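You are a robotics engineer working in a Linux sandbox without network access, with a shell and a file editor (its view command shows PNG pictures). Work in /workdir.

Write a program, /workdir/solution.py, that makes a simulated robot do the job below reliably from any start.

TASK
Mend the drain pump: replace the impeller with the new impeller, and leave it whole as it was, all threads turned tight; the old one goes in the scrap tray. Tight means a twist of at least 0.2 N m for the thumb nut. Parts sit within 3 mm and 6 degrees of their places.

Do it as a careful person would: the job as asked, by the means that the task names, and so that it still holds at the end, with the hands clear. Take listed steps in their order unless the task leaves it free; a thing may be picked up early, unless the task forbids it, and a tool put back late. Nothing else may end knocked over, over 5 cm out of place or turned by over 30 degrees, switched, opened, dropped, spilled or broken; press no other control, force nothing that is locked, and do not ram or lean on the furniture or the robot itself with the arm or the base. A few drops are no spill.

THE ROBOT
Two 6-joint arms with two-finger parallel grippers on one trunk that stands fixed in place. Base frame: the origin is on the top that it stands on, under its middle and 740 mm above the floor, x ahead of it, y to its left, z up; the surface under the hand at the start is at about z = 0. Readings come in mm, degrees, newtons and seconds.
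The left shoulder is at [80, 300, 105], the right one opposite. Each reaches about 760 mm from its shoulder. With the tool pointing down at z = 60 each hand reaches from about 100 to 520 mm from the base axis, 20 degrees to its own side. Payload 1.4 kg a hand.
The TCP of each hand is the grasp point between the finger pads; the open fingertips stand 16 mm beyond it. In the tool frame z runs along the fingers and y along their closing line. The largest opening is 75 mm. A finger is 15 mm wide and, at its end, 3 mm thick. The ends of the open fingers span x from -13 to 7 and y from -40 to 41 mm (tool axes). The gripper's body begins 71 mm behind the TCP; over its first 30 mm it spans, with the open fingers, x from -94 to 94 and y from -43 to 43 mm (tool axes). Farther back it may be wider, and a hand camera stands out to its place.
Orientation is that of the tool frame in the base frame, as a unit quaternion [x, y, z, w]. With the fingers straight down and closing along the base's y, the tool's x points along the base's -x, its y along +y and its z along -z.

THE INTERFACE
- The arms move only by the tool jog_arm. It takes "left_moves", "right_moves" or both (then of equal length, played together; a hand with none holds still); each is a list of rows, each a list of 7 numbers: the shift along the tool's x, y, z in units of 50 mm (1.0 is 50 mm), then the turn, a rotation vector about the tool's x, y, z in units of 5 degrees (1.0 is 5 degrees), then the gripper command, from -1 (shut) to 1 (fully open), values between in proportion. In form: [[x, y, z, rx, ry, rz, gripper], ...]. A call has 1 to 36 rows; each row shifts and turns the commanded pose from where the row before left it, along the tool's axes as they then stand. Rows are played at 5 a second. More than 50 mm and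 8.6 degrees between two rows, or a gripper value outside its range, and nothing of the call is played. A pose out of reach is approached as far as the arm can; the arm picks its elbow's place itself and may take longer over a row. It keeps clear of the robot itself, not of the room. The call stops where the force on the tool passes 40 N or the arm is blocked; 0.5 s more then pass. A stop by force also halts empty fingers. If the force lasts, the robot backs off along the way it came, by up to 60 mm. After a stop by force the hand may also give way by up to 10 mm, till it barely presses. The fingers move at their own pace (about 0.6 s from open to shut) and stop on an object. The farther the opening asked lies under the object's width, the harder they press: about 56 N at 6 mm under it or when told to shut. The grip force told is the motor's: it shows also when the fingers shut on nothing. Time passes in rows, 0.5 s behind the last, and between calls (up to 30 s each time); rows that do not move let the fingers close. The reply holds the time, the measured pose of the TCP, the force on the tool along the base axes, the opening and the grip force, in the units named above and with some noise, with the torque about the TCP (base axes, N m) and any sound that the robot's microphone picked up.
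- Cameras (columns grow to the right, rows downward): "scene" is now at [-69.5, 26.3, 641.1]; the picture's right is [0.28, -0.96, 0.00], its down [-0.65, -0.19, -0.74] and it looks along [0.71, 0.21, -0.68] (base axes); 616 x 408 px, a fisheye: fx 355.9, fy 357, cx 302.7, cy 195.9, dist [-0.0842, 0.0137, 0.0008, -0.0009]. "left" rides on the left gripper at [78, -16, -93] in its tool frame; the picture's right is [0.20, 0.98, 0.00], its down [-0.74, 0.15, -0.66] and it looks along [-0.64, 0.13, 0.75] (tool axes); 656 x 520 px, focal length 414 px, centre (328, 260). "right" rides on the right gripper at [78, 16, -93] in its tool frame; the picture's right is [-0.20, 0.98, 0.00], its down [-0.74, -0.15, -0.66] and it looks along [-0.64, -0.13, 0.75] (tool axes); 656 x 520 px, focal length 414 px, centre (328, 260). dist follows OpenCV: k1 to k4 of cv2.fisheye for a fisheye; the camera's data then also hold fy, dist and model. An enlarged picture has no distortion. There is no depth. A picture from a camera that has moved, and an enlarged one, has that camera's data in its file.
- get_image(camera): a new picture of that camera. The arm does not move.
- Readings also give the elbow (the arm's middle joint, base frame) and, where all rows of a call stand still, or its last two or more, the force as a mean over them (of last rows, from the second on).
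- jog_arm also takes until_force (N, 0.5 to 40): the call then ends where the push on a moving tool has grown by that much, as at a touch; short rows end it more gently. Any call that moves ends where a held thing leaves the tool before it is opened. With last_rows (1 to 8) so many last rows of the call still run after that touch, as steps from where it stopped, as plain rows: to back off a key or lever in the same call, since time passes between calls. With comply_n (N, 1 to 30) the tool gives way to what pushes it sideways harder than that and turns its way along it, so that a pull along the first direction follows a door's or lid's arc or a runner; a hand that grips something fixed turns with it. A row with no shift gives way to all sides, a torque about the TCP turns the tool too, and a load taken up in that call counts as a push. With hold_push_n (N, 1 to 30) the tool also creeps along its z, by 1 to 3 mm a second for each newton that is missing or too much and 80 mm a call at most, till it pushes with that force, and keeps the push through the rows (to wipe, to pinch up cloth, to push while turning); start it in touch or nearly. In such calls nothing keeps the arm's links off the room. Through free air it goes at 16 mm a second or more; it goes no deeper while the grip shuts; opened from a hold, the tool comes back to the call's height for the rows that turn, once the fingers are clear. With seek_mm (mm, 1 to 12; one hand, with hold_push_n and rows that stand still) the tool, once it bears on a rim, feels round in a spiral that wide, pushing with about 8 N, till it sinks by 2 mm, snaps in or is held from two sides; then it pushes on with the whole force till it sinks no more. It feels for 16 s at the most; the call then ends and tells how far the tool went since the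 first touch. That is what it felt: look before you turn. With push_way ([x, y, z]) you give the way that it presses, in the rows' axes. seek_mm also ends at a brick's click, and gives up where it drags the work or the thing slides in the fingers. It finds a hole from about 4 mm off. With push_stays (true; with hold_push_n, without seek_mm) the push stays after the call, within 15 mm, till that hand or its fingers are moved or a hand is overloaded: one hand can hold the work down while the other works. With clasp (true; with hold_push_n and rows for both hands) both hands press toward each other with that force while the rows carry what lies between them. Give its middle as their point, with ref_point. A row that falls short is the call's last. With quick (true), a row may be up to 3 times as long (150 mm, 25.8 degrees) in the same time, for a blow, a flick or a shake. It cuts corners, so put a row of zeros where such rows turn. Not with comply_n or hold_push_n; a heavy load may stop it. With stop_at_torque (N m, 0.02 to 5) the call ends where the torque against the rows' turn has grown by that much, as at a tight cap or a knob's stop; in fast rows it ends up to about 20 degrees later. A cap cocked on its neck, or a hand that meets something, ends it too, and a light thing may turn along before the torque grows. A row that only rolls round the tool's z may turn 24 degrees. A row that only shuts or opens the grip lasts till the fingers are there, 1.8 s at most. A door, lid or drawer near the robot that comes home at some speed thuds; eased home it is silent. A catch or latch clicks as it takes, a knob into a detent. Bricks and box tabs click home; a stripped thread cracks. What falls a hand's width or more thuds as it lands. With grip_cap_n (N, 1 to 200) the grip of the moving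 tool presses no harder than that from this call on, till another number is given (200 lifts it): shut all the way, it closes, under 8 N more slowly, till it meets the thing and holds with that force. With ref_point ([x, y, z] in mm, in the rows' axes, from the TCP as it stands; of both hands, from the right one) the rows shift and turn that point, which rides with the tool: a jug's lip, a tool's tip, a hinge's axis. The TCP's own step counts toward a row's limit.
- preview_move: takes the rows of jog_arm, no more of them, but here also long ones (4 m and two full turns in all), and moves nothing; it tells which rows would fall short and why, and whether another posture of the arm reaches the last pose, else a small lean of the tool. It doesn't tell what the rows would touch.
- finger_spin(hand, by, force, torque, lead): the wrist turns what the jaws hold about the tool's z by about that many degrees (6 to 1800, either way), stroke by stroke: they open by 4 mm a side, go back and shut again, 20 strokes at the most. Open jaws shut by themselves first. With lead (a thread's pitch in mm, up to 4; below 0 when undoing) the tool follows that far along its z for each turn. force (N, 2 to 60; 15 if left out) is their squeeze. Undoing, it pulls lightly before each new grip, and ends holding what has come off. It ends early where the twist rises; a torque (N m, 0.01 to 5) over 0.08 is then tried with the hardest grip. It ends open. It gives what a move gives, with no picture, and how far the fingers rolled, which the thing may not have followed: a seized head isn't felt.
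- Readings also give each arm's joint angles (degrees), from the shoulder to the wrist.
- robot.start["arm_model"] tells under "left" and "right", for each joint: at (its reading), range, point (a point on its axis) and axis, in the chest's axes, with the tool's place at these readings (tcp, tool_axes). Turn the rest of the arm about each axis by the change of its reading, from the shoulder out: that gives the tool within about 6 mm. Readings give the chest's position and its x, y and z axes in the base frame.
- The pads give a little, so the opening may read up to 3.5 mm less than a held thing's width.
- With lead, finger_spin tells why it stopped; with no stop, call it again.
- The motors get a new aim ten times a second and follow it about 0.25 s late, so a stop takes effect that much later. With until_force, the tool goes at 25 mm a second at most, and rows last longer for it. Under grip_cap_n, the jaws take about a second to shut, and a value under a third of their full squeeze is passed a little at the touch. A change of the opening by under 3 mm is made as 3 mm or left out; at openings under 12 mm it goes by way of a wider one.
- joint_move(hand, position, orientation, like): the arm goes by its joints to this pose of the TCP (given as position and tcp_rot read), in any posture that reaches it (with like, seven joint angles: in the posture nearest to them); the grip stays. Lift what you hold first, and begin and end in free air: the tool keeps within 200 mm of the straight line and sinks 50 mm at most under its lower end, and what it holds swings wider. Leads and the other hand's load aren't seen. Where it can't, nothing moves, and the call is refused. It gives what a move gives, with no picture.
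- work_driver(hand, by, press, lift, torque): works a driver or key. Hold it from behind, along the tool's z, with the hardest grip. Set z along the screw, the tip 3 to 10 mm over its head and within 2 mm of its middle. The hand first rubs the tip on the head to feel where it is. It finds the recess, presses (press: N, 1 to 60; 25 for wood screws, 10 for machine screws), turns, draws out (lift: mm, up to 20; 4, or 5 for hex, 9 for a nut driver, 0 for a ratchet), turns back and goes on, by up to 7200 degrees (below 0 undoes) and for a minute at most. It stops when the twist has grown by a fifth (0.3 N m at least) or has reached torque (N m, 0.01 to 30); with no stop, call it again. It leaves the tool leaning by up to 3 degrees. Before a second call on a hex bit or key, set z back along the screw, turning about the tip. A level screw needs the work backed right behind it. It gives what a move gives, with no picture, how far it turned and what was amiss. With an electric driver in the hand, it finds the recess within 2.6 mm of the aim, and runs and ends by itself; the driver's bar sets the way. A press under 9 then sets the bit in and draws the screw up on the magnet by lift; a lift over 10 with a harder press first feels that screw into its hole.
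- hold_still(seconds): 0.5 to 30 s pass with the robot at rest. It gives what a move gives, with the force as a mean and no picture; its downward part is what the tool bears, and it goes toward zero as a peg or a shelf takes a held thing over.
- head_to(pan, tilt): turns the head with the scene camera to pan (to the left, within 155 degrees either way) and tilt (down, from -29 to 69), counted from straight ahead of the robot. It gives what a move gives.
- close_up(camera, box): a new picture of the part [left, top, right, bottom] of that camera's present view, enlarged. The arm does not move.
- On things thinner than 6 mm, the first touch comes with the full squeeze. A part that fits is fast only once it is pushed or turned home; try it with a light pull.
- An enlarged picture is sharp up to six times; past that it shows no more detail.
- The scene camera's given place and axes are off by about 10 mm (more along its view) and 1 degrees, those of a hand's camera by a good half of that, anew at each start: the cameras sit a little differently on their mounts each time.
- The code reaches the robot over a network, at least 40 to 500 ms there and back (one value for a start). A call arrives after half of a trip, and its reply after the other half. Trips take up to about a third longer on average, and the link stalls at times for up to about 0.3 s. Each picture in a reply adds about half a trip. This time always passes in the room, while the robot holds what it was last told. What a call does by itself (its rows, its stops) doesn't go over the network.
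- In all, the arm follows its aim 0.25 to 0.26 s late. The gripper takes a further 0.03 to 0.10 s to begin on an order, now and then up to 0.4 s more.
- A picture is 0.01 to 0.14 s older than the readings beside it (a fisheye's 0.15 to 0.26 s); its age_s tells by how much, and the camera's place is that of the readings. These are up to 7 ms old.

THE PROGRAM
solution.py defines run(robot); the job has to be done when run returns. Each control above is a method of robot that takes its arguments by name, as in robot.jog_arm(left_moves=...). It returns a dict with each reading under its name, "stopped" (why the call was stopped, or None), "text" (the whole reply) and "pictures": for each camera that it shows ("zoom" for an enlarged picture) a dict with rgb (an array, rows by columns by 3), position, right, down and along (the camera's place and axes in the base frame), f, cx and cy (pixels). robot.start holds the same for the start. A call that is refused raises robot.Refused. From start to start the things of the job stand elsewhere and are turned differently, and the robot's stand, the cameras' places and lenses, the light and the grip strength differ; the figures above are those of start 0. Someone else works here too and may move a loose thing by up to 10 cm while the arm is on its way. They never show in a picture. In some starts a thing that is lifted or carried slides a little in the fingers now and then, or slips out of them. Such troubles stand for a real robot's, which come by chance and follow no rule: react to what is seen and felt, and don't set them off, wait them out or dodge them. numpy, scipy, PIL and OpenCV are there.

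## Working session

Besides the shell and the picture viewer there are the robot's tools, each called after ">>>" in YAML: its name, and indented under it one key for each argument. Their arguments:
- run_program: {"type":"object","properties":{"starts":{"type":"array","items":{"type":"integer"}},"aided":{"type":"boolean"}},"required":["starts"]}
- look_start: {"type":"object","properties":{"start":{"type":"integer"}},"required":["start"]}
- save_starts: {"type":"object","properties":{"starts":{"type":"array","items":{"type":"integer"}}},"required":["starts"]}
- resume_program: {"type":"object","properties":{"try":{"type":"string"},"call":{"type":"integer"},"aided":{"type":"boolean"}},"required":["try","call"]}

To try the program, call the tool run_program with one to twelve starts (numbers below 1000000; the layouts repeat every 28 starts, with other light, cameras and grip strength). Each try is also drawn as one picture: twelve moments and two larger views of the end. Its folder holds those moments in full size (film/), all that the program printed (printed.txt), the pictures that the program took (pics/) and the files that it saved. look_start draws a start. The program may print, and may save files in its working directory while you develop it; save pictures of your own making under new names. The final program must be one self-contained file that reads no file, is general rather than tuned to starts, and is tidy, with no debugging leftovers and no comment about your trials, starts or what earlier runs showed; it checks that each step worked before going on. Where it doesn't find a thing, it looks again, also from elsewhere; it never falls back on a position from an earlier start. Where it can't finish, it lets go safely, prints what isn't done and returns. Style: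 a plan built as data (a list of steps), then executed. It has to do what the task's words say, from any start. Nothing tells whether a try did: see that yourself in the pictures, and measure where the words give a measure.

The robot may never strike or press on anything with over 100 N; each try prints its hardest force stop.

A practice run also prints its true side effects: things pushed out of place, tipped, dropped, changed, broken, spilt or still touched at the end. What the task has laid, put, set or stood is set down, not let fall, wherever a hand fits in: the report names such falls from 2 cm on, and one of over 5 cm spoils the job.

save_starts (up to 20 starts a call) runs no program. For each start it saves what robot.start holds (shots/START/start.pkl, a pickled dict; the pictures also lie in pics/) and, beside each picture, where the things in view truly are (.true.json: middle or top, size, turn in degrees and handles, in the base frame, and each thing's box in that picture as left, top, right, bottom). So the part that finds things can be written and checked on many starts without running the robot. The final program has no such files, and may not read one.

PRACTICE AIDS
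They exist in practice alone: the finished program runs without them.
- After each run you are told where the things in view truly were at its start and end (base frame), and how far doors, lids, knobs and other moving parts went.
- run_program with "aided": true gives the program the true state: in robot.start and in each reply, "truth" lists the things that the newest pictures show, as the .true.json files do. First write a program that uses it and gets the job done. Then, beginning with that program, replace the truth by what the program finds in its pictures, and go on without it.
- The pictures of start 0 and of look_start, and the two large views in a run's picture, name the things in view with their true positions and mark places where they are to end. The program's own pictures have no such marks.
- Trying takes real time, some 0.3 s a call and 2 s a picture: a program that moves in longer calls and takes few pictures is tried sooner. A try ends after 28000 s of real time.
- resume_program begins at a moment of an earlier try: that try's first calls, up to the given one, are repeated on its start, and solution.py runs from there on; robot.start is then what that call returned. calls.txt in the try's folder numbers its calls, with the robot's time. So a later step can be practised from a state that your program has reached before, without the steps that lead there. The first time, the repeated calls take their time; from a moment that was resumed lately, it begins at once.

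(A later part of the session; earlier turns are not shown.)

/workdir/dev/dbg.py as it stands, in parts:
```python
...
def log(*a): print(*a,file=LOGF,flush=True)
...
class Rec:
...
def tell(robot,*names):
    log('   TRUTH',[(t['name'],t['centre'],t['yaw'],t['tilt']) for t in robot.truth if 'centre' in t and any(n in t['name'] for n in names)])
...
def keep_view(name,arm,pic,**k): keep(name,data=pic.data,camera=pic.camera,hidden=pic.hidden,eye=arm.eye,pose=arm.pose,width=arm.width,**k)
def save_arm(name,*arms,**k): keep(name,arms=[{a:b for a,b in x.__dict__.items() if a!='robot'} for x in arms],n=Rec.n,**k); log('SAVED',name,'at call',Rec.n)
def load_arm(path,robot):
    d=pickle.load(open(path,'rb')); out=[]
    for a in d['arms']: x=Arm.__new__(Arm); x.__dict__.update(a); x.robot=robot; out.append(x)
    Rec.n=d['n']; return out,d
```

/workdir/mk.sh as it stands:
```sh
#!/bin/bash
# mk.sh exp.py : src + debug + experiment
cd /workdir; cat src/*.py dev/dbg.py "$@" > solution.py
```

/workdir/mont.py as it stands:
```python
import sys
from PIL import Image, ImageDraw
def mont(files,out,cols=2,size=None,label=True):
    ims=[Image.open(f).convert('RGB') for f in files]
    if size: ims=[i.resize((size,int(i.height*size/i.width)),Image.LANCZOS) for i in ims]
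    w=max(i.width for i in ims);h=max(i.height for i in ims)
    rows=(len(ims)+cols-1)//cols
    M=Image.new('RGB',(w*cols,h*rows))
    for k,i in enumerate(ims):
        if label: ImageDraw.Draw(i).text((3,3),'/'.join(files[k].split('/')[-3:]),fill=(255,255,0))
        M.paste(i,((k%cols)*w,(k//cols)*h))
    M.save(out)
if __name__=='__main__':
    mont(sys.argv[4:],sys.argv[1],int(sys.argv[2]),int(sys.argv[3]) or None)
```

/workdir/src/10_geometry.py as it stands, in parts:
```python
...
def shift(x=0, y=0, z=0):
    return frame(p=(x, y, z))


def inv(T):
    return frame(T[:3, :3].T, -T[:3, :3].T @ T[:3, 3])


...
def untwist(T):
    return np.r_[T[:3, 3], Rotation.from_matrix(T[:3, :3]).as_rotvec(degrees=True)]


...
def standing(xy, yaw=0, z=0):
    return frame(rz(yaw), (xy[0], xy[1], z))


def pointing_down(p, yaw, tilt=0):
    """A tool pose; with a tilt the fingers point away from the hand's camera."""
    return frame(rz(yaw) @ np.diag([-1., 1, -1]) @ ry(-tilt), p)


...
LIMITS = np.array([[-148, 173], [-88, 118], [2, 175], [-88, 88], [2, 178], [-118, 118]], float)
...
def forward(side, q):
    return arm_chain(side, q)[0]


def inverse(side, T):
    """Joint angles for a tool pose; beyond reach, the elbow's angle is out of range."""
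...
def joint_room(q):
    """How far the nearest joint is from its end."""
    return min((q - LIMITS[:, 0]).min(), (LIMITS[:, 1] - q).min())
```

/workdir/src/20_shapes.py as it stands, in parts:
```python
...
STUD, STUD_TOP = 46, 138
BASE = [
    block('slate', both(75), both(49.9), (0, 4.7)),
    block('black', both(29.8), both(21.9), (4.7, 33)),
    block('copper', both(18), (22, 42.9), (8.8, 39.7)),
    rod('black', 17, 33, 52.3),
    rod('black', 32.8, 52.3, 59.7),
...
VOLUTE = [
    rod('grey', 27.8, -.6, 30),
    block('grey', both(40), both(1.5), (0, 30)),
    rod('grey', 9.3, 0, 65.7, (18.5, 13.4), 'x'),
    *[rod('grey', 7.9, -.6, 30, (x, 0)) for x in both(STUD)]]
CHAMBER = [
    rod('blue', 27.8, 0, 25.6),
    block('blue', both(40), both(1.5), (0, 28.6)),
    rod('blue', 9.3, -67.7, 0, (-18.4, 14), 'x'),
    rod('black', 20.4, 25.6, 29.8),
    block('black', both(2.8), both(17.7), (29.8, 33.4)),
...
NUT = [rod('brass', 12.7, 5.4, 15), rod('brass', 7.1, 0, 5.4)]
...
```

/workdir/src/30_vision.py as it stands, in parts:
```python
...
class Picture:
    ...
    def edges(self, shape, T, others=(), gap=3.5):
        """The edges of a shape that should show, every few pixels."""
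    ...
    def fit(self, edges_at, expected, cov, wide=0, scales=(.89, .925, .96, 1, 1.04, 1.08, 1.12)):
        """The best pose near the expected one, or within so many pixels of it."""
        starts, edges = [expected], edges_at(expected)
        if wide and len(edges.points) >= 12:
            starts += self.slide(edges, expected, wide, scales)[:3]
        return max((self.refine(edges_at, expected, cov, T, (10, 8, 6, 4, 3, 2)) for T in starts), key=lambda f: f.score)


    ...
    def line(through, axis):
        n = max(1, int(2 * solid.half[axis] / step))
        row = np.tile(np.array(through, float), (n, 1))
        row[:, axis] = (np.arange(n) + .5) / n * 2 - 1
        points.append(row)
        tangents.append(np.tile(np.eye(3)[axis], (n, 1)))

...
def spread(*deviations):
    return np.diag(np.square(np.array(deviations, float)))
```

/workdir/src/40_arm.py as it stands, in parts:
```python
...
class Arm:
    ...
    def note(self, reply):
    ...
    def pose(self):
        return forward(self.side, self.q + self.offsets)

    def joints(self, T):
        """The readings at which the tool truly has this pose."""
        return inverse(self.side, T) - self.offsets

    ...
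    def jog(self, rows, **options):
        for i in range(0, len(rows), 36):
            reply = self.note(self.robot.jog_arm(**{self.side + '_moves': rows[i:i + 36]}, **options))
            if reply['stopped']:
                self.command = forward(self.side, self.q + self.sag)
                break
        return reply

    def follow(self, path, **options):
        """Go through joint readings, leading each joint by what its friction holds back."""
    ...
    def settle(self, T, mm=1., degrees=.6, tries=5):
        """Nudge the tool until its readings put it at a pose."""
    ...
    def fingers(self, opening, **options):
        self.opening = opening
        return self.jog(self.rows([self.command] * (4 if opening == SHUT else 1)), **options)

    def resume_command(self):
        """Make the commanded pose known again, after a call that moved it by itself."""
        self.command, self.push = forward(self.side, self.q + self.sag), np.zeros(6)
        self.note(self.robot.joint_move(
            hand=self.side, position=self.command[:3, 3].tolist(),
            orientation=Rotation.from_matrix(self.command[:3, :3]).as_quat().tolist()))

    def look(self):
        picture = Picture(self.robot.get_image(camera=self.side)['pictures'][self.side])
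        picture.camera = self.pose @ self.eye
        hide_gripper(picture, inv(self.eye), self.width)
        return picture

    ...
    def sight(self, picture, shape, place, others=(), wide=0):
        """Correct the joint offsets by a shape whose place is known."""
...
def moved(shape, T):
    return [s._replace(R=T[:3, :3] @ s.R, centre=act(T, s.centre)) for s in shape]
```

View /workdir/start0/pics/000_scene.png

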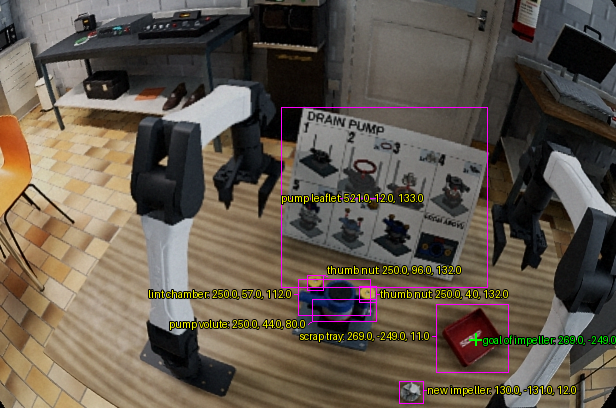

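```bash
cd /workdir && ls runs/009_start0 runs/009_start0/pics runs/002_start0/pics && tail -40 runs/009_start0/log.txt
```

```text
runs/002_start0/pics:
000_left.json
000_left.png
000_right.json
000_right.png
000_scene.json
000_scene.png
001_zoom.json
001_zoom.png
002_zoom.json
002_zoom.png
003_zoom.json
003_zoom.png
004_zoom.json
004_zoom.png
005_zoom.json
005_zoom.png
006_zoom.json
006_zoom.png
007_zoom.json
007_zoom.png
008_zoom.json
008_zoom.png

runs/009_start0:
calls.pkl
calls.txt
film
film.png
fit0030_1.jpg
fit0030_2.jpg
fit0047_1.jpg
fit0047_2.jpg
fit0053_1.jpg
fit0053_2.jpg
fit0059_1.jpg
fit0059_2.jpg
fit0065_1.jpg
fit0065_2.jpg
fit0070_1.jpg
fit0070_2.jpg
fit0075_1.jpg
fit0075_2.jpg
fit0080_1.jpg
fit0080_2.jpg
fit0086_1.jpg
fit0086_2.jpg
fit0092_1.jpg
fit0092_2.jpg
fit0099_1.jpg
fit0099_2.jpg
fit0104_1.jpg
fit0104_2.jpg
k0.pkl
k1.pkl
k10.pkl
k11.pkl
k2.pkl
k3.pkl
k4.pkl
k5.pkl
k6.pkl
k7.pkl
k8.pkl
k9.pkl
log.txt
pics
printed.txt
solution.py

runs/009_start0/pics:
037_left.json
037_left.png
059_left.json
059_left.png
067_left.json
067_left.png
075_left.json
075_left.png
083_left.json
083_left.png
090_left.json
090_left.png
096_left.json
096_left.png
103_left.json
103_left.png
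111_left.json
111_left.png
119_left.json
119_left.png
127_left.json
127_left.png
133_left.json
133_left.png
#90 t169.6 jog_ar l n1 [251.2, 89.7, 147.4] F [2.0, -1.7, 0.8] [0.09, -0.02, -0.11] w 35.9 0.1 
#91 t175.0 jog_ar l n23 [244.6, 88.1, 148.1] F [-0.8, 0.6, -1.4] [-0.05, -0.03, 0.07] w 35.9 0.1 
SAVED k8 at call 91
#92 get_image {'camera': 'left'}
   fit 92.1 sight score 0.88 n 459 moved [-0.3  -0.47  0.12 -0.23 -0.11  0.18] sd [0.28 0.11 0.32 0.09 0.14 0.12] 0.3s
   fit 92.2 run score 0.92 n 96 moved [ 0.02  0.    0.57  0.02  0.02 -0.  ] sd [0.24 0.16 0.37 0.29 0.29 0.01] 0.0s
rise 3.490428645583904 off [-1.    0.93 -1.1   2.27  0.7  -2.48] at [248.9   95.11 149.5 ]
   TRUTH [('thumb nut', [250.0, 96.0, 136.0], -99.0, 0), ('thumb nut', [250.0, 4.0, 132.0], -90.0, 0)]
#93 t176.7 jog_ar l n1 [244.4, 88.6, 147.4] F [2.7, -4.7, 3.0] [0.09, 0.04, 0.08] w 35.9 0.1 
#94 t177.7 jog_ar l n1 [244.2, 90.2, 146.4] F [1.5, -3.2, 3.0] [0.11, 0.02, -0.05] w 35.9 0.0 
#95 t179.1 jog_ar l n1 [245.7, 88.9, 146.6] F [0.2, -1.7, 1.9] [0.12, 0.07, -0.02] w 25.2 16.0 
#96 t184.2 jog_ar l n22 [251.9, 90.7, 147.3] F [2.2, -2.2, 0.4] [0.0, 0.02, -0.09] w 25.2 15.6 
at [252.19 100.17 147.71]
#97 t185.4 jog_ar l n1 [251.8, 90.3, 147.3] F [1.5, -0.5, 0.9] [0.12, -0.04, -0.08] w 36.1 0.1 
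#98 t190.8 jog_ar l n23 [245.1, 88.0, 147.9] F [2.9, -5.2, 2.2] [0.01, -0.03, 0.11] w 36.1 0.1 
SAVED k9 at call 98
#99 get_image {'camera': 'left'}
   fit 99.1 sight score 0.87 n 462 moved [-0.11 -0.06 -0.26  0.16  0.13 -0.13] sd [0.28 0.1  0.33 0.09 0.14 0.12] 0.2s
   fit 99.2 run score 0.90 n 98 moved [ 0.02  0.08  0.34  0.    0.01 -0.  ] sd [0.24 0.16 0.36 0.29 0.29 0.01] 0.0s
rise 3.827093795030237 off [-1.21  0.95 -1.19  2.32  0.5  -2.56] at [249.76  95.24 149.45]
   TRUTH [('thumb nut', [250.0, 96.0, 137.0], 61.0, 0), ('thumb nut', [250.0, 4.0, 132.0], -90.0, 0)]
#100 t192.6 jog_ar l n1 [244.8, 87.9, 147.9] F [3.2, -2.4, 1.3] [0.01, 0.08, 0.03] w 24.9 9.8 
#101 t197.9 jog_ar l n23 [251.7, 90.4, 148.9] F [2.7, -1.8, 1.6] [0.04, 0.04, -0.15] w 24.8 9.2 
at [252.44 100.11 149.75]
#102 t199.1 jog_ar l n1 [250.0, 89.1, 149.2] F [1.7, -1.2, 1.3] [0.11, 0.01, -0.07] w 35.9 0.1 
#103 t204.5 jog_ar l n23 [244.8, 87.5, 149.2] F [3.3, -3.9, 2.1] [0.06, 0.07, 0.09] w 35.9 0.1 
SAVED k10 at call 103
#104 get_image {'camera': 'left'}
   fit 104.1 sight score 0.87 n 457 moved [ 0.48  0.08  0.2  -0.09 -0.09 -0.01] sd [0.3  0.11 0.34 0.1  0.15 0.12] 0.3s
   fit 104.2 run score 0.89 n 98 moved [ 0.02  0.1   0.51 -0.    0.01 -0.  ] sd [0.24 0.16 0.37 0.29 0.29 0.01] 0.0s
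rise 4.337658593361539 off [-1.11  0.89 -1.07  2.29  0.62 -2.44] at [249.15  94.97 150.63]
   TRUTH [('thumb nut', [250.0, 96.0, 137.0], -139.0, 0), ('thumb nut', [250.0, 4.0, 132.0], -90.0, 0)]
#105 t206.1 jog_ar l n1 [244.2, 89.2, 147.9] F [-0.4, -2.6, 0.9] [0.03, -0.05, 0.07] w 35.9 0.1 
#106 t207.2 jog_ar l n1 [244.5, 87.2, 147.5] F [1.9, -0.9, 3.1] [0.07, 0.12, -0.06] w 35.9 0.0 
#107 t208.6 jog_ar l n1 [244.5, 87.7, 147.5] F [1.2, -1.0, 3.0] [0.06, 0.12, -0.01] w 24.9 15.3 
#108 t213.7 jog_ar l n22 [252.1, 90.6, 148.5] F [4.2, -2.8, 1.7] [-0.07, 0.11, -0.1] w 24.8 14.1 
at [252.47 100.42 149.09]
#109 t214.9 jog_ar l n1 [250.9, 89.1, 150.2] F [3.4, -2.4, 2.7] [0.11, 0.02, -0.07] w 35.7 0.1 
#110 t220.2 jog_ar l n23 [244.8, 87.2, 149.5] F [1.3, -1.7, 1.6] [0.0, -0.03, 0.09] w 35.7 0.1 
SAVED k11 at call 110
```

```bash
cd /workdir && python mont.py /tmp/m.png 3 520 runs/002_start0/pics/00[1-8]_zoom.png runs/009_start0/pics/133_left.png
```

```text
(no output)
```

View /tmp/m.png

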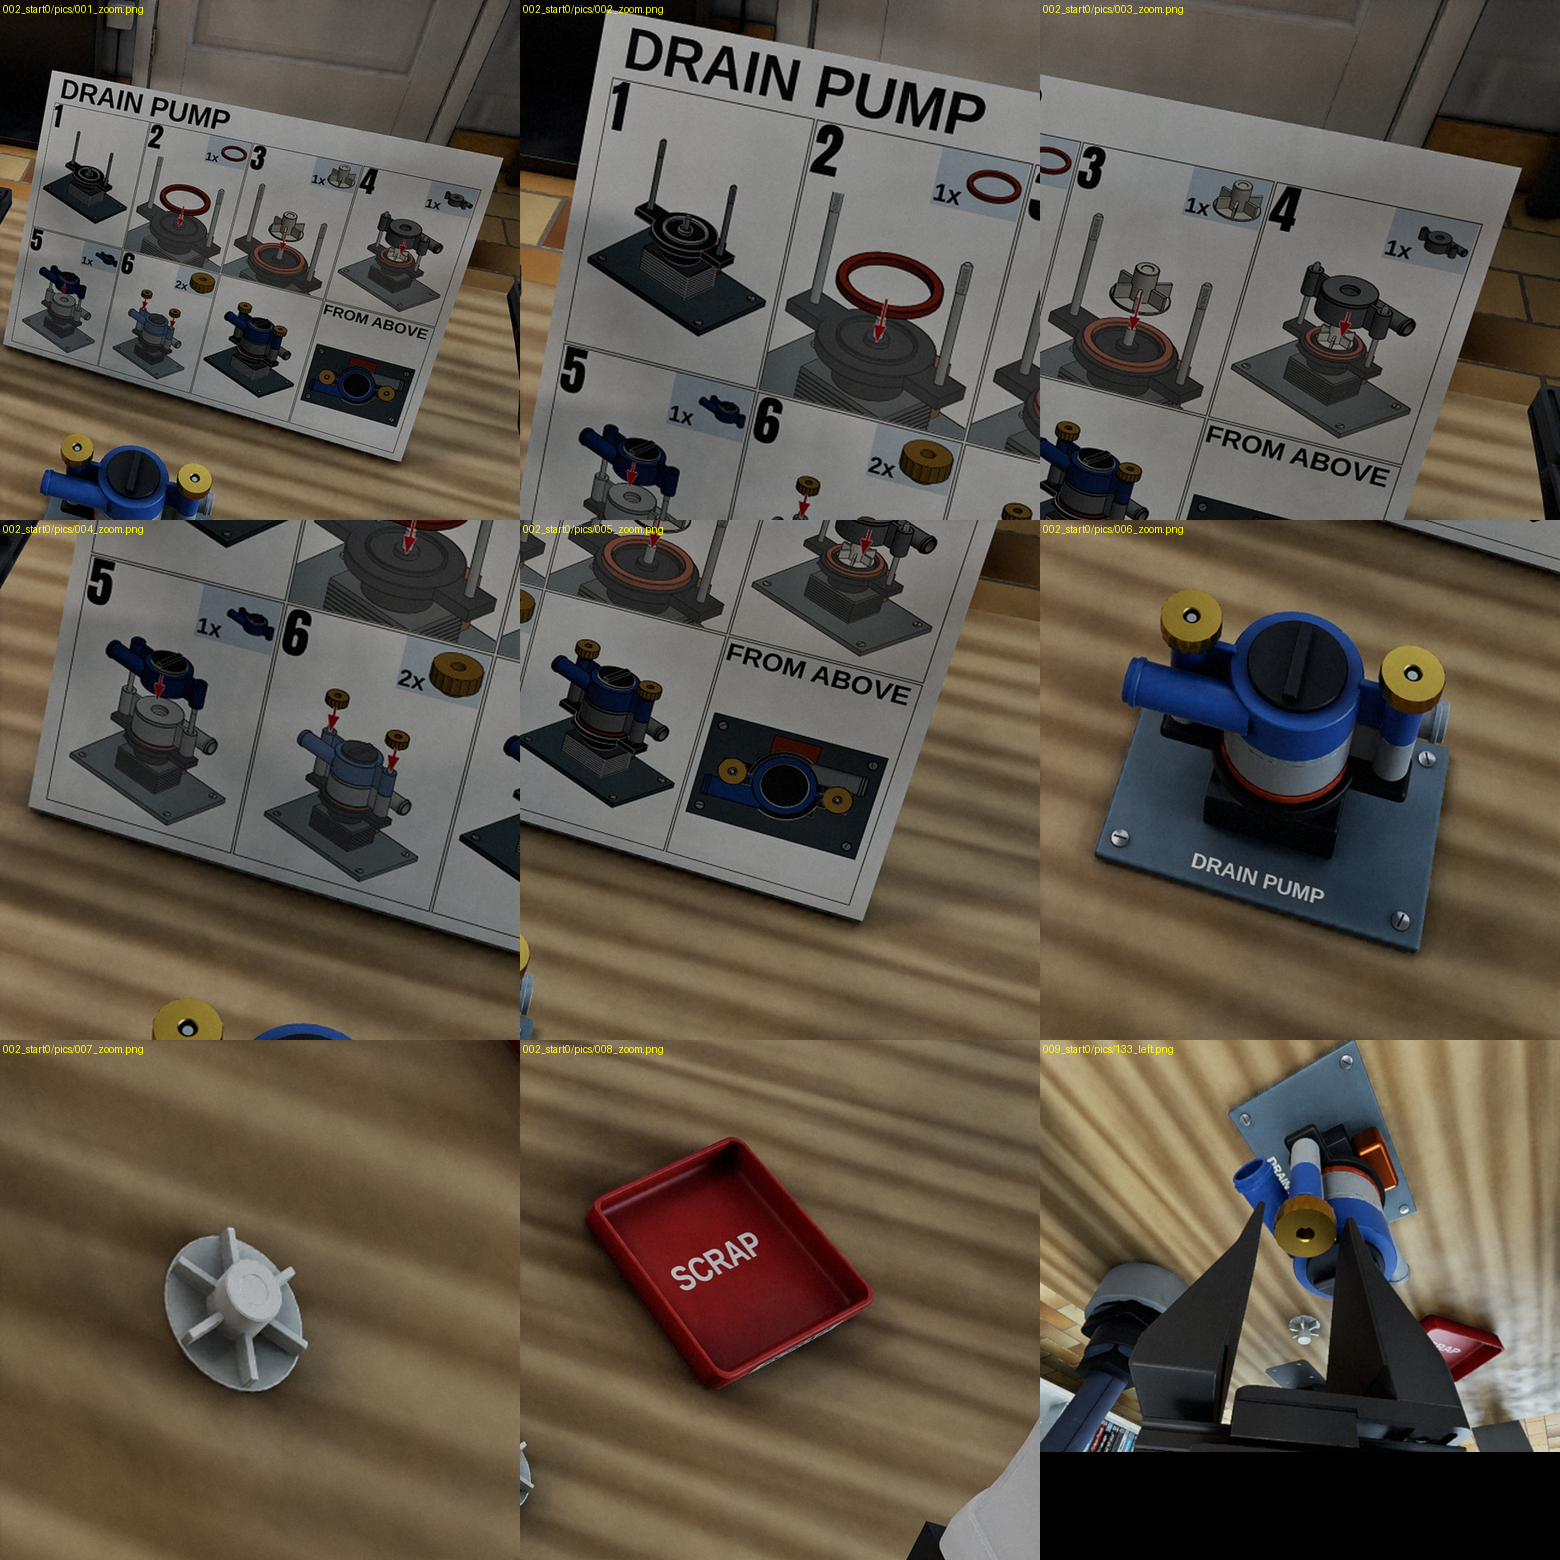

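```bash
cd /workdir && head -3 runs/009_start0/calls.txt; tail -5 runs/009_start0/calls.txt; grep -n SAVED runs/009_start0/log.txt; head -12 runs/009_start0/log.txt; cat dev/e5.py; tail -5 runs/008_start0/calls.txt
```

```text
1 1.7 s jog_arm
2 2.0 s get_image
3 5.1 s jog_arm
106 207.2 s jog_arm
107 208.6 s jog_arm
108 213.7 s jog_arm
109 214.9 s jog_arm
110 220.2 s jog_arm
24:SAVED k0 at call 46
36:SAVED k1 at call 52
48:SAVED k2 at call 58
60:SAVED k3 at call 64
71:SAVED k4 at call 69
82:SAVED k5 at call 74
93:SAVED k6 at call 79
105:SAVED k7 at call 85
117:SAVED k8 at call 91
130:SAVED k9 at call 98
141:SAVED k10 at call 103
154:SAVED k11 at call 110
#29 t33.8 jog_ar l n10 [247.8, 91.1, 141.6] F [3.5, -4.1, 2.3] [0.05, 0.08, 0.08] w 36.0 0.1 
#30 get_image {'camera': 'left'}
   fit 30.1 sight score 0.87 n 476 moved [ 2.67 -1.78  1.41  0.27 -0.19 -0.54] sd [0.27 0.1  0.32 0.09 0.13 0.11] 0.3s
   fit 30.2 run score 0.88 n 100 moved [ 0.04  0.11 -0.08 -0.    0.02 -0.  ] sd [0.24 0.16 0.34 0.29 0.29 0.01] 0.0s
rise -0.081594345115235 off [-1.11  1.16 -1.39  2.59  0.66 -2.28] at [252.11  98.57 143.23]
   TRUTH [('thumb nut', [250.0, 96.0, 132.0], -90.0, 0), ('thumb nut', [250.0, 4.0, 132.0], -90.0, 0)]
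#31 t35.5 jog_ar l n1 [244.5, 87.4, 143.3] F [1.1, -0.9, -0.3] [0.04, 0.04, -0.05] w 36.0 0.1 
#32 t36.5 jog_ar l n1 [245.5, 88.7, 142.8] F [1.3, -3.9, 2.9] [0.12, 0.0, -0.03] w 36.0 0.1 
#33 t38.1 jog_ar l n1 [245.4, 88.7, 142.9] F [0.6, -3.1, 2.8] [0.08, -0.04, -0.07] w 24.4 34.0 
#34 t39.1 jog_ar l n1 [245.9, 89.1, 142.8] F [-2.9, 2.5, -2.3] [-0.1, -0.2, -0.17] w 24.4 33.2 
#35 t40.0 jog_ar l n1 [245.2, 88.9, 142.6] F [-2.2, 3.6, -2.1] [0.25, 0.22, -0.21] w 24.4 33.5 
#36 t41.0 jog_ar l n1 [245.9, 89.1, 142.6] F [-6.4, 4.4, -3.6] [-0.12, -0.33, -0.16] w 24.4 33.2 
def pumpshape(n):
    parts=[BASE,moved(VOLUTE,shift(z=65)),moved(CHAMBER,shift(z=95)),moved(NUT,shift(STUD,0,125)),moved(NUT,shift(-STUD,0,125))]
    return sum(parts[:n],[])
def run(robot):
    r=Rec(robot); A=Arm(r,'left'); W=standing((250,50),-90); S=pumpshape(5)
    A.line(pointing_down((270,280,150),-20,10),30); log(A.find_eye(),untwist(inv(A.mount)@A.eye))
    for T in (pointing_down((240,140,175),-80,12),pointing_down((250,96,170),-60,5)):
        A.line(T,30); A.settle(T); A.sight(A.look(),S,W,wide=60); log('off',A.offsets)
    T=pointing_down((250,96,160),-60); A.opening=40; A.line(T); A.settle(T); A.sight(A.look(),S,W); A.settle(T,.7);log('off',A.offsets,A.pose[:3,3])
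    T=pointing_down((250,96,145),-60); A.line(T,5); A.settle(T); A.sight(A.look(),S,W); A.settle(T,.7);log('off',A.offsets,A.pose[:3,3])
    save_arm('s1',A)
    for k in range(4):
        o=A.note(r.finger_spin(hand='left',by=-720,force=20,lead=-1)); log(A.q,A.pose[:3,3]); A.look(); tell(r,'nut')
32 122.4 s get_image
33 148.1 s finger_spin
34 148.4 s get_image
35 172.2 s finger_spin
36 172.4 s get_image
```

```bash
cd /workdir && cat >> dev/dbg.py <<'EOF'
def pumpshape(n):
    parts=[BASE,moved(VOLUTE,shift(z=65)),moved(CHAMBER,shift(z=95)),moved(NUT,shift(STUD,0,125)),moved(NUT,shift(-STUD,0,125))]
    return sum(parts[:n],[])
EOF
cat > dev/e7.py <<'EOF'
def run(robot):
    r=Rec(robot); (A,),d=load_arm('/workdir/runs/009_start0/k11.pkl',r); W=standing((250,50),-90); S=pumpshape(4); rise=d['rise']+.4
    P=lambda yaw,dz=0: pointing_down((250,96,144.5+rise+dz),yaw)
    def rows(path):
        aims,last=[],A.q
        for q in path:
            A.push=A.friction*np.clip((q-last)/.15,-1,1); aims.append(forward(A.side,q+A.push)); last=q
        return A.rows(aims,60,25)
    def arc(a,b,step=22,dz=0): return rows([A.joints(P(y,dz)) for y in np.linspace(a,b,int(abs(b-a)/step)+2)[1:]])
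    log([ (y,A.joints(P(y)).round()) for y in (-190,-170,-150,-130,30,50,70)])
    for k in range(24):
        pic=A.look(); N=inv(pic.camera)@W@shift(-STUD,0,125+rise)
        A.sight(pic,S,W,[(NUT,N)]); N=inv(pic.camera)@W@shift(-STUD,0,125+rise)
        f=pic.fit(lambda T: pic.edges(NUT,T),N,spread(.3,.3,2,.3,.3,.01)); rise=(inv(W)@pic.camera@f.pose)[2,3]-125
        log('rise',rise,'off',A.offsets,'at',A.pose[:3,3]); tell(r,'nut')
        A.settle(P(-130),2.5,2,1)
        A.opening=23; R=A.rows([A.command]*2)+arc(-130,30); A.jog(R,quick=True)
        z0=A.pose[2,3]; log('at',A.pose[:3,3])
        c=A.command.copy(); A.jog(A.rows([shift(z=9)@c])); z1=A.pose[2,3]; log('pull',z1-z0)
        if z1-z0>4:
            save_arm('off',A,rise=rise); A.look(); tell(r,'nut'); break
        R=A.rows([c]); A.opening=36; R+=A.rows([A.command]*2)+arc(30,-130); A.jog(R,quick=True)
        save_arm(f'k{k}',A,rise=rise)
EOF
./mk.sh dev/e7.py
```

```text
(no output)
```

>>> resume_program:
  try: "runs/009_start0"
  call: 110
  aided: true

```text
start 0: the program ran to its end; ended at 252 s after 19 calls; force stops 0; side effects: dp nut0 is still touched; picture: runs/010_start0/film.png
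truly, at the start (base frame, mm): pump volute middle [250.0, 44.0, 80.0], turned -90.0 degrees; lint chamber middle [250.0, 57.0, 112.0], turned -90.0 degrees; new impeller middle [130.0, -131.0, 12.0], turned -48.0 degrees; thumb nut middle [250.0, 96.0, 132.0], turned -90.0 degrees; thumb nut middle [250.0, 4.0, 132.0], turned -90.0 degrees; scrap top [269.0, -249.0, 4.0], turned -51.0 degrees; scrap tray middle [269.0, -249.0, 11.0], turned -51.0 degrees; pump leaflet middle [521.0, 12.0, 133.0], turned -94.0 degrees
truly, at the end (base frame, mm): seal ring middle [250.0, 50.0, 63.0], turned -90.0 degrees; pump volute middle [250.0, 44.0, 80.0], turned -90.0 degrees; lint chamber middle [250.0, 57.0, 112.0], turned -90.0 degrees; new impeller middle [130.0, -131.0, 12.0], turned -48.0 degrees; thumb nut middle [250.0, 95.0, 143.0], turned -62.0 degrees; thumb nut middle [250.0, 4.0, 132.0], turned -90.0 degrees; scrap top [269.0, -249.0, 4.0], turned -51.0 degrees; scrap tray middle [269.0, -249.0, 11.0], turned -51.0 degrees; pump leaflet middle [521.0, 12.0, 133.0], turned -94.0 degrees
```

```bash
cd /workdir && cat runs/010_start0/log.txt; ls runs/010_start0 runs/010_start0/pics
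```

```text
[(-190, array([  54.,   -7.,  106.,   79.,   89., -134.])), (-170, array([  56.,   -4.,  103.,   79.,   89., -112.])), (-150, array([ 57.,  -1., 100.,  79.,  89., -91.])), (-130, array([ 57.,   3.,  97.,  79.,  89., -72.])), (30, array([40.,  4., 96., 79., 89., 71.])), (50, array([39.,  0., 99., 79., 89., 90.])), (70, array([ 39.,  -3., 102.,  79.,  89., 111.]))]
#111 get_image {'camera': 'left'}
   fit 111.1 sight score 0.85 n 465 moved [-0.29 -0.04 -0.28 -0.07  0.01  0.08] sd [0.28 0.11 0.33 0.09 0.13 0.12] 0.3s
   fit 111.2 run score 0.93 n 97 moved [-0.03  0.05 -0.09  0.    0.    0.  ] sd [0.24 0.16 0.36 0.29 0.29 0.01] 0.0s
rise 4.643504622956328 off [-1.03  0.87 -1.11  2.3   0.68 -2.44] at [249.06  94.41 151.18]
   TRUTH [('thumb nut', [250.0, 96.0, 138.0], 18.0, 0), ('thumb nut', [250.0, 4.0, 132.0], -90.0, 0)]
#112 t221.9 jog_ar l n1 [244.7, 89.4, 148.8] F [1.1, -4.6, 2.5] [0.1, 0.0, 0.04] w 35.7 0.1 
#113 t224.7 jog_ar l n10 [252.0, 90.8, 149.6] F [2.0, -2.4, 1.3] [0.08, -0.08, -0.13] w 25.1 16.6 {'quick': True}
at [252.25 100.4  150.38]
#114 t225.7 jog_ar l n1 [251.2, 91.5, 150.0] F [-3.4, 2.2, -10.4] [-0.12, -0.13, -0.04] w 25.1 15.9 
pull 0.44431134588612053
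#115 t228.8 jog_ar l n11 [246.1, 88.2, 151.4] F [-0.1, -0.3, 0.6] [0.01, 0.0, 0.07] w 36.1 0.1 {'quick': True}
SAVED k0 at call 115
#116 get_image {'camera': 'left'}
   fit 116.1 sight score 0.85 n 460 moved [-0.11  0.11  0.17  0.03  0.06 -0.03] sd [0.29 0.11 0.34 0.09 0.14 0.12] 0.3s
   fit 116.2 run score 0.88 n 96 moved [ 0.02  0.07  0.44  0.01  0.01 -0.  ] sd [0.24 0.16 0.37 0.29 0.29 0.01] 0.0s
rise 5.081681675915945 off [-1.06  0.82 -1.02  2.22  0.62 -2.44] at [250.24  95.49 152.84]
   TRUTH [('thumb nut', [250.0, 96.0, 138.0], 177.0, 0), ('thumb nut', [250.0, 4.0, 132.0], -90.0, 0)]
#117 t230.5 jog_ar l n1 [246.4, 88.5, 149.2] F [1.6, -2.9, 3.6] [0.09, 0.09, 0.06] w 36.1 0.0 
#118 t233.5 jog_ar l n10 [251.2, 89.9, 149.9] F [5.9, -4.5, 4.6] [0.08, 0.01, -0.06] w 24.9 15.1 {'quick': True}
at [251.44  99.48 150.55]
#119 t234.4 jog_ar l n1 [250.4, 89.9, 153.8] F [-2.1, 1.3, -4.9] [-0.03, -0.12, -0.06] w 24.9 15.3 
pull 3.88831985831564
#120 t237.7 jog_ar l n11 [245.6, 88.1, 149.9] F [0.3, -1.6, 0.4] [0.0, -0.06, 0.1] w 35.9 0.1 {'quick': True}
SAVED k1 at call 120
#121 get_image {'camera': 'left'}
   fit 121.1 sight score 0.85 n 462 moved [ 0.03 -0.14  0.08 -0.05 -0.04  0.22] sd [0.28 0.11 0.33 0.09 0.14 0.12] 0.3s
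   fit 121.2 run score 0.86 n 98 moved [-0.03 -0.06  0.23  0.04 -0.01  0.  ] sd [0.24 0.16 0.36 0.29 0.29 0.01] 0.0s
rise 5.311717193078039 off [-1.03  0.83 -1.01  2.21  0.69 -2.63] at [249.94  95.3  151.29]
   TRUTH [('thumb nut', [250.0, 96.0, 138.0], -20.0, 0), ('thumb nut', [250.0, 4.0, 132.0], -90.0, 0)]
#122 t241.4 jog_ar l n10 [250.7, 89.2, 151.0] F [0.1, 1.0, -0.9] [-0.15, 0.02, 0.0] w 24.8 15.6 {'quick': True}
at [250.91  98.95 151.48]
#123 t242.4 jog_ar l n1 [251.1, 89.9, 155.0] F [-1.7, 1.3, -4.3] [-0.03, -0.16, -0.04] w 24.8 15.9 
pull 3.9973128616108227
#124 t245.6 jog_ar l n11 [245.7, 87.0, 151.2] F [1.8, -0.3, 0.3] [0.04, -0.02, 0.1] w 35.7 0.1 {'quick': True}
SAVED k2 at call 124
#125 get_image {'camera': 'left'}
   fit 125.1 sight score 0.85 n 458 moved [ 0.49 -0.15 -0.13  0.08 -0.04 -0.29] sd [0.29 0.11 0.34 0.1  0.14 0.12] 0.3s
   fit 125.2 run score 0.92 n 96 moved [-0.07 -0.11 -0.04  0.05 -0.01  0.  ] sd [0.24 0.16 0.37 0.29 0.29 0.01] 0.0s
rise 5.270001740969292 off [-1.13  0.9  -1.12  2.33  0.65 -2.44] at [250.19  94.59 152.75]
   TRUTH [('thumb nut', [250.0, 96.0, 138.0], 138.0, 0), ('thumb nut', [250.0, 4.0, 132.0], -90.0, 0)]
#126 t247.5 jog_ar l n1 [245.6, 89.4, 148.8] F [3.6, -5.7, 3.6] [0.12, 0.06, 0.09] w 35.7 0.1 
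#127 t250.7 jog_ar l n10 [250.6, 89.4, 149.9] F [1.0, 0.9, -1.5] [-0.16, -0.06, -0.1] w 25.1 16.8 {'quick': True}
at [251.14  99.29 150.64]
#128 t251.7 jog_ar l n1 [251.0, 90.3, 154.0] F [-3.2, 1.2, -6.4] [0.02, -0.19, 0.01] w 25.1 16.7 
pull 4.093779749765474
SAVED off at call 128
#129 get_image {'camera': 'left'}
   TRUTH [('thumb nut', [250.0, 95.0, 143.0], -62.0, 1), ('thumb nut', [250.0, 4.0, 132.0], -90.0, 0)]
runs/010_start0:
calls.pkl
calls.txt
film
film.png
fit0111_1.jpg
fit0111_2.jpg
fit0116_1.jpg
fit0116_2.jpg
fit0121_1.jpg
fit0121_2.jpg
fit0125_1.jpg
fit0125_2.jpg
k0.pkl
k1.pkl
k2.pkl
log.txt
off.pkl
pics
printed.txt
solution.py

runs/010_start0/pics:
143_left.json
143_left.png
148_left.json
148_left.png
154_left.json
154_left.png
158_left.json
158_left.png
163_left.json
163_left.png
```

```bash
cd /workdir
cat > dev/x0.py <<'EOF'
# exploration helpers
def qrows(A,path):
    aims,last=[],A.q
    for q in path:
        A.push=A.friction*np.clip((q-last)/.15,-1,1); aims.append(forward(A.side,np.clip(q+A.push,LIMITS[:,0]+.3,LIMITS[:,1]-.3))); last=q
    return A.rows(aims,60,25)
def jmove(A,T,deg=5):
    q=A.joints(T); n=int(abs(q-A.q).max()/deg)+1
    if joint_room(q)<0: log('NO ROOM',q)
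    return A.follow([A.q+(q-A.q)*(i+1)/n for i in range(n)])
def held(A,shape,G,cov=None):
    pic=A.look(); f=pic.fit(lambda T: pic.edges(shape,T),inv(A.eye)@G,spread(3,3,3,3,3,3) if cov is None else cov,30)
    log('held',untwist(inv(G)@A.eye@f.pose),f.score); return A.eye@f.pose,pic
def setdown(A,T):
    A.line(shift(z=12)@T,15)
    o=A.line(shift(z=-10)@T,3,until_force=5); log('touch at',A.pose[:3,3],'want',T[:3,3],o['stopped'])
    A.note(A.robot.hold_still(seconds=.5))
def release(A,w,up=40):
    A.fingers(w); A.line(shift(z=up)@A.pose,10); log('cmd-q',inverse(A.side,A.command)-A.q,'push',A.push); A.resume_command(); log('cmd-q',inverse(A.side,A.command)-A.q)
EOF
cat > dev/e8.py <<'EOF'
def run(robot):
    r=Rec(robot); (A,),d=load_arm('/workdir/runs/010_start0/off.pkl',r); W=standing((250,50),-90); S=pumpshape(4)
    G=inv(A.pose)@W@shift(-STUD,0,134.3); G,_=held(A,NUT,G,spread(3,3,3,3,3,.01))
    A.line(shift(z=22)@A.pose,6); G,_=held(A,NUT,G,spread(3,3,3,3,3,.01)); tell(r,'nut')
    jmove(A,pointing_down((230,210,150),-20)); jmove(A,pointing_down((230,210,60),-20))
    h=(A.pose@G)[2,3]; setdown(A,shift(z=-h)@A.pose); release(A,45); A.look(); tell(r,'nut')
    # second nut
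    jmove(A,pointing_down((230,180,180),-60,15)); P=lambda yaw,dz=0: pointing_down((250,4,143.5+dz),yaw,10)
    S=pumpshape(3)+moved(NUT,shift(STUD,0,125))
    jmove(A,pointing_down((250,40,180),-80,15)); A.sight(A.look(),S,W,wide=50)
    A.opening=38; A.line(P(-150,22)); A.settle(P(-150,22),2,2,1); A.sight(A.look(),S,W); A.line(P(-150),8); A.sight(A.look(),S,W); A.settle(P(-150),1.5,2,2)
    log([ (y,A.joints(P(y)).round()) for y in (-170,-150,-100,-60,0,30,50)])
    def arc(a,b,step=22,dz=0): return qrows(A,[A.joints(P(y,dz)) for y in np.linspace(a,b,int(abs(b-a)/step)+2)[1:]])
    for k in range(16):
        A.opening=20 if k==0 else 22.5; R=A.rows([A.command]*2)+arc(-150,40,8 if k==0 else 22,.45*k); A.jog(R,quick=True)
        z0=A.pose[2,3]; log('at',A.pose[:3,3]); c=A.command.copy(); R=[]
        if k>7:
            A.jog(A.rows([shift(z=9)@c])); z1=A.pose[2,3]; log('pull',z1-z0)
            if z1-z0>2.5: break
            R=A.rows([c])
        A.opening=38; R+=A.rows([A.command]*2)+arc(40,-150,22,.45*k); A.jog(R,quick=True)
        if k%3==0: A.sight(A.look(),pumpshape(3),W); tell(r,'nut')
    G=inv(A.pose)@W@shift(STUD,0,134.3); A.line(shift(z=22)@A.pose,6); G,_=held(A,NUT,G,spread(3,3,3,3,3,.01)); tell(r,'nut')
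    jmove(A,pointing_down((250,60,185),0,10));jmove(A,pointing_down((290,220,150),0,10)); jmove(A,pointing_down((290,220,60),0,10))
    h=(A.pose@G)[2,3]; setdown(A,shift(z=-h)@A.pose); release(A,45); A.look(); tell(r,'nut')
    jmove(A,pointing_down((250,180,180),-60,15)); A.opening=75; jmove(A,pointing_down((250,70,185),-90,15)); pic=A.look(); A.sight(pic,pumpshape(3),W,wide=50); keep_view('v3',A,pic)
    save_arm('nuts',A)
EOF
./mk.sh dev/x0.py dev/e8.py
```

```text
(no output)
```

>>> resume_program:
  try: "runs/010_start0"
  call: 128
  aided: true

```text
start 0: the program ran to its end; ended at 390 s after 67 calls; force stops 0; side effects: none; picture: runs/011_start0/film.png
truly, at the start (base frame, mm): pump volute middle [250.0, 44.0, 80.0], turned -90.0 degrees; lint chamber middle [250.0, 57.0, 112.0], turned -90.0 degrees; new impeller middle [130.0, -131.0, 12.0], turned -48.0 degrees; thumb nut middle [250.0, 96.0, 132.0], turned -90.0 degrees; thumb nut middle [250.0, 4.0, 132.0], turned -90.0 degrees; scrap top [269.0, -249.0, 4.0], turned -51.0 degrees; scrap tray middle [269.0, -249.0, 11.0], turned -51.0 degrees; pump leaflet middle [521.0, 12.0, 133.0], turned -94.0 degrees
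truly, at the end (base frame, mm): seal ring middle [250.0, 50.0, 63.0], turned -90.0 degrees; pump volute middle [250.0, 44.0, 80.0], turned -90.0 degrees; lint chamber middle [249.0, 57.0, 112.0], turned -90.0 degrees; new impeller middle [130.0, -131.0, 12.0], turned -48.0 degrees; thumb nut middle [228.0, 206.0, 8.0], turned -112.0 degrees; thumb nut middle [289.0, 213.0, 8.0], turned -46.0 degrees; scrap top [269.0, -249.0, 4.0], turned -51.0 degrees; scrap tray middle [269.0, -249.0, 11.0], turned -51.0 degrees; pump leaflet middle [521.0, 12.0, 133.0], turned -94.0 degrees
```

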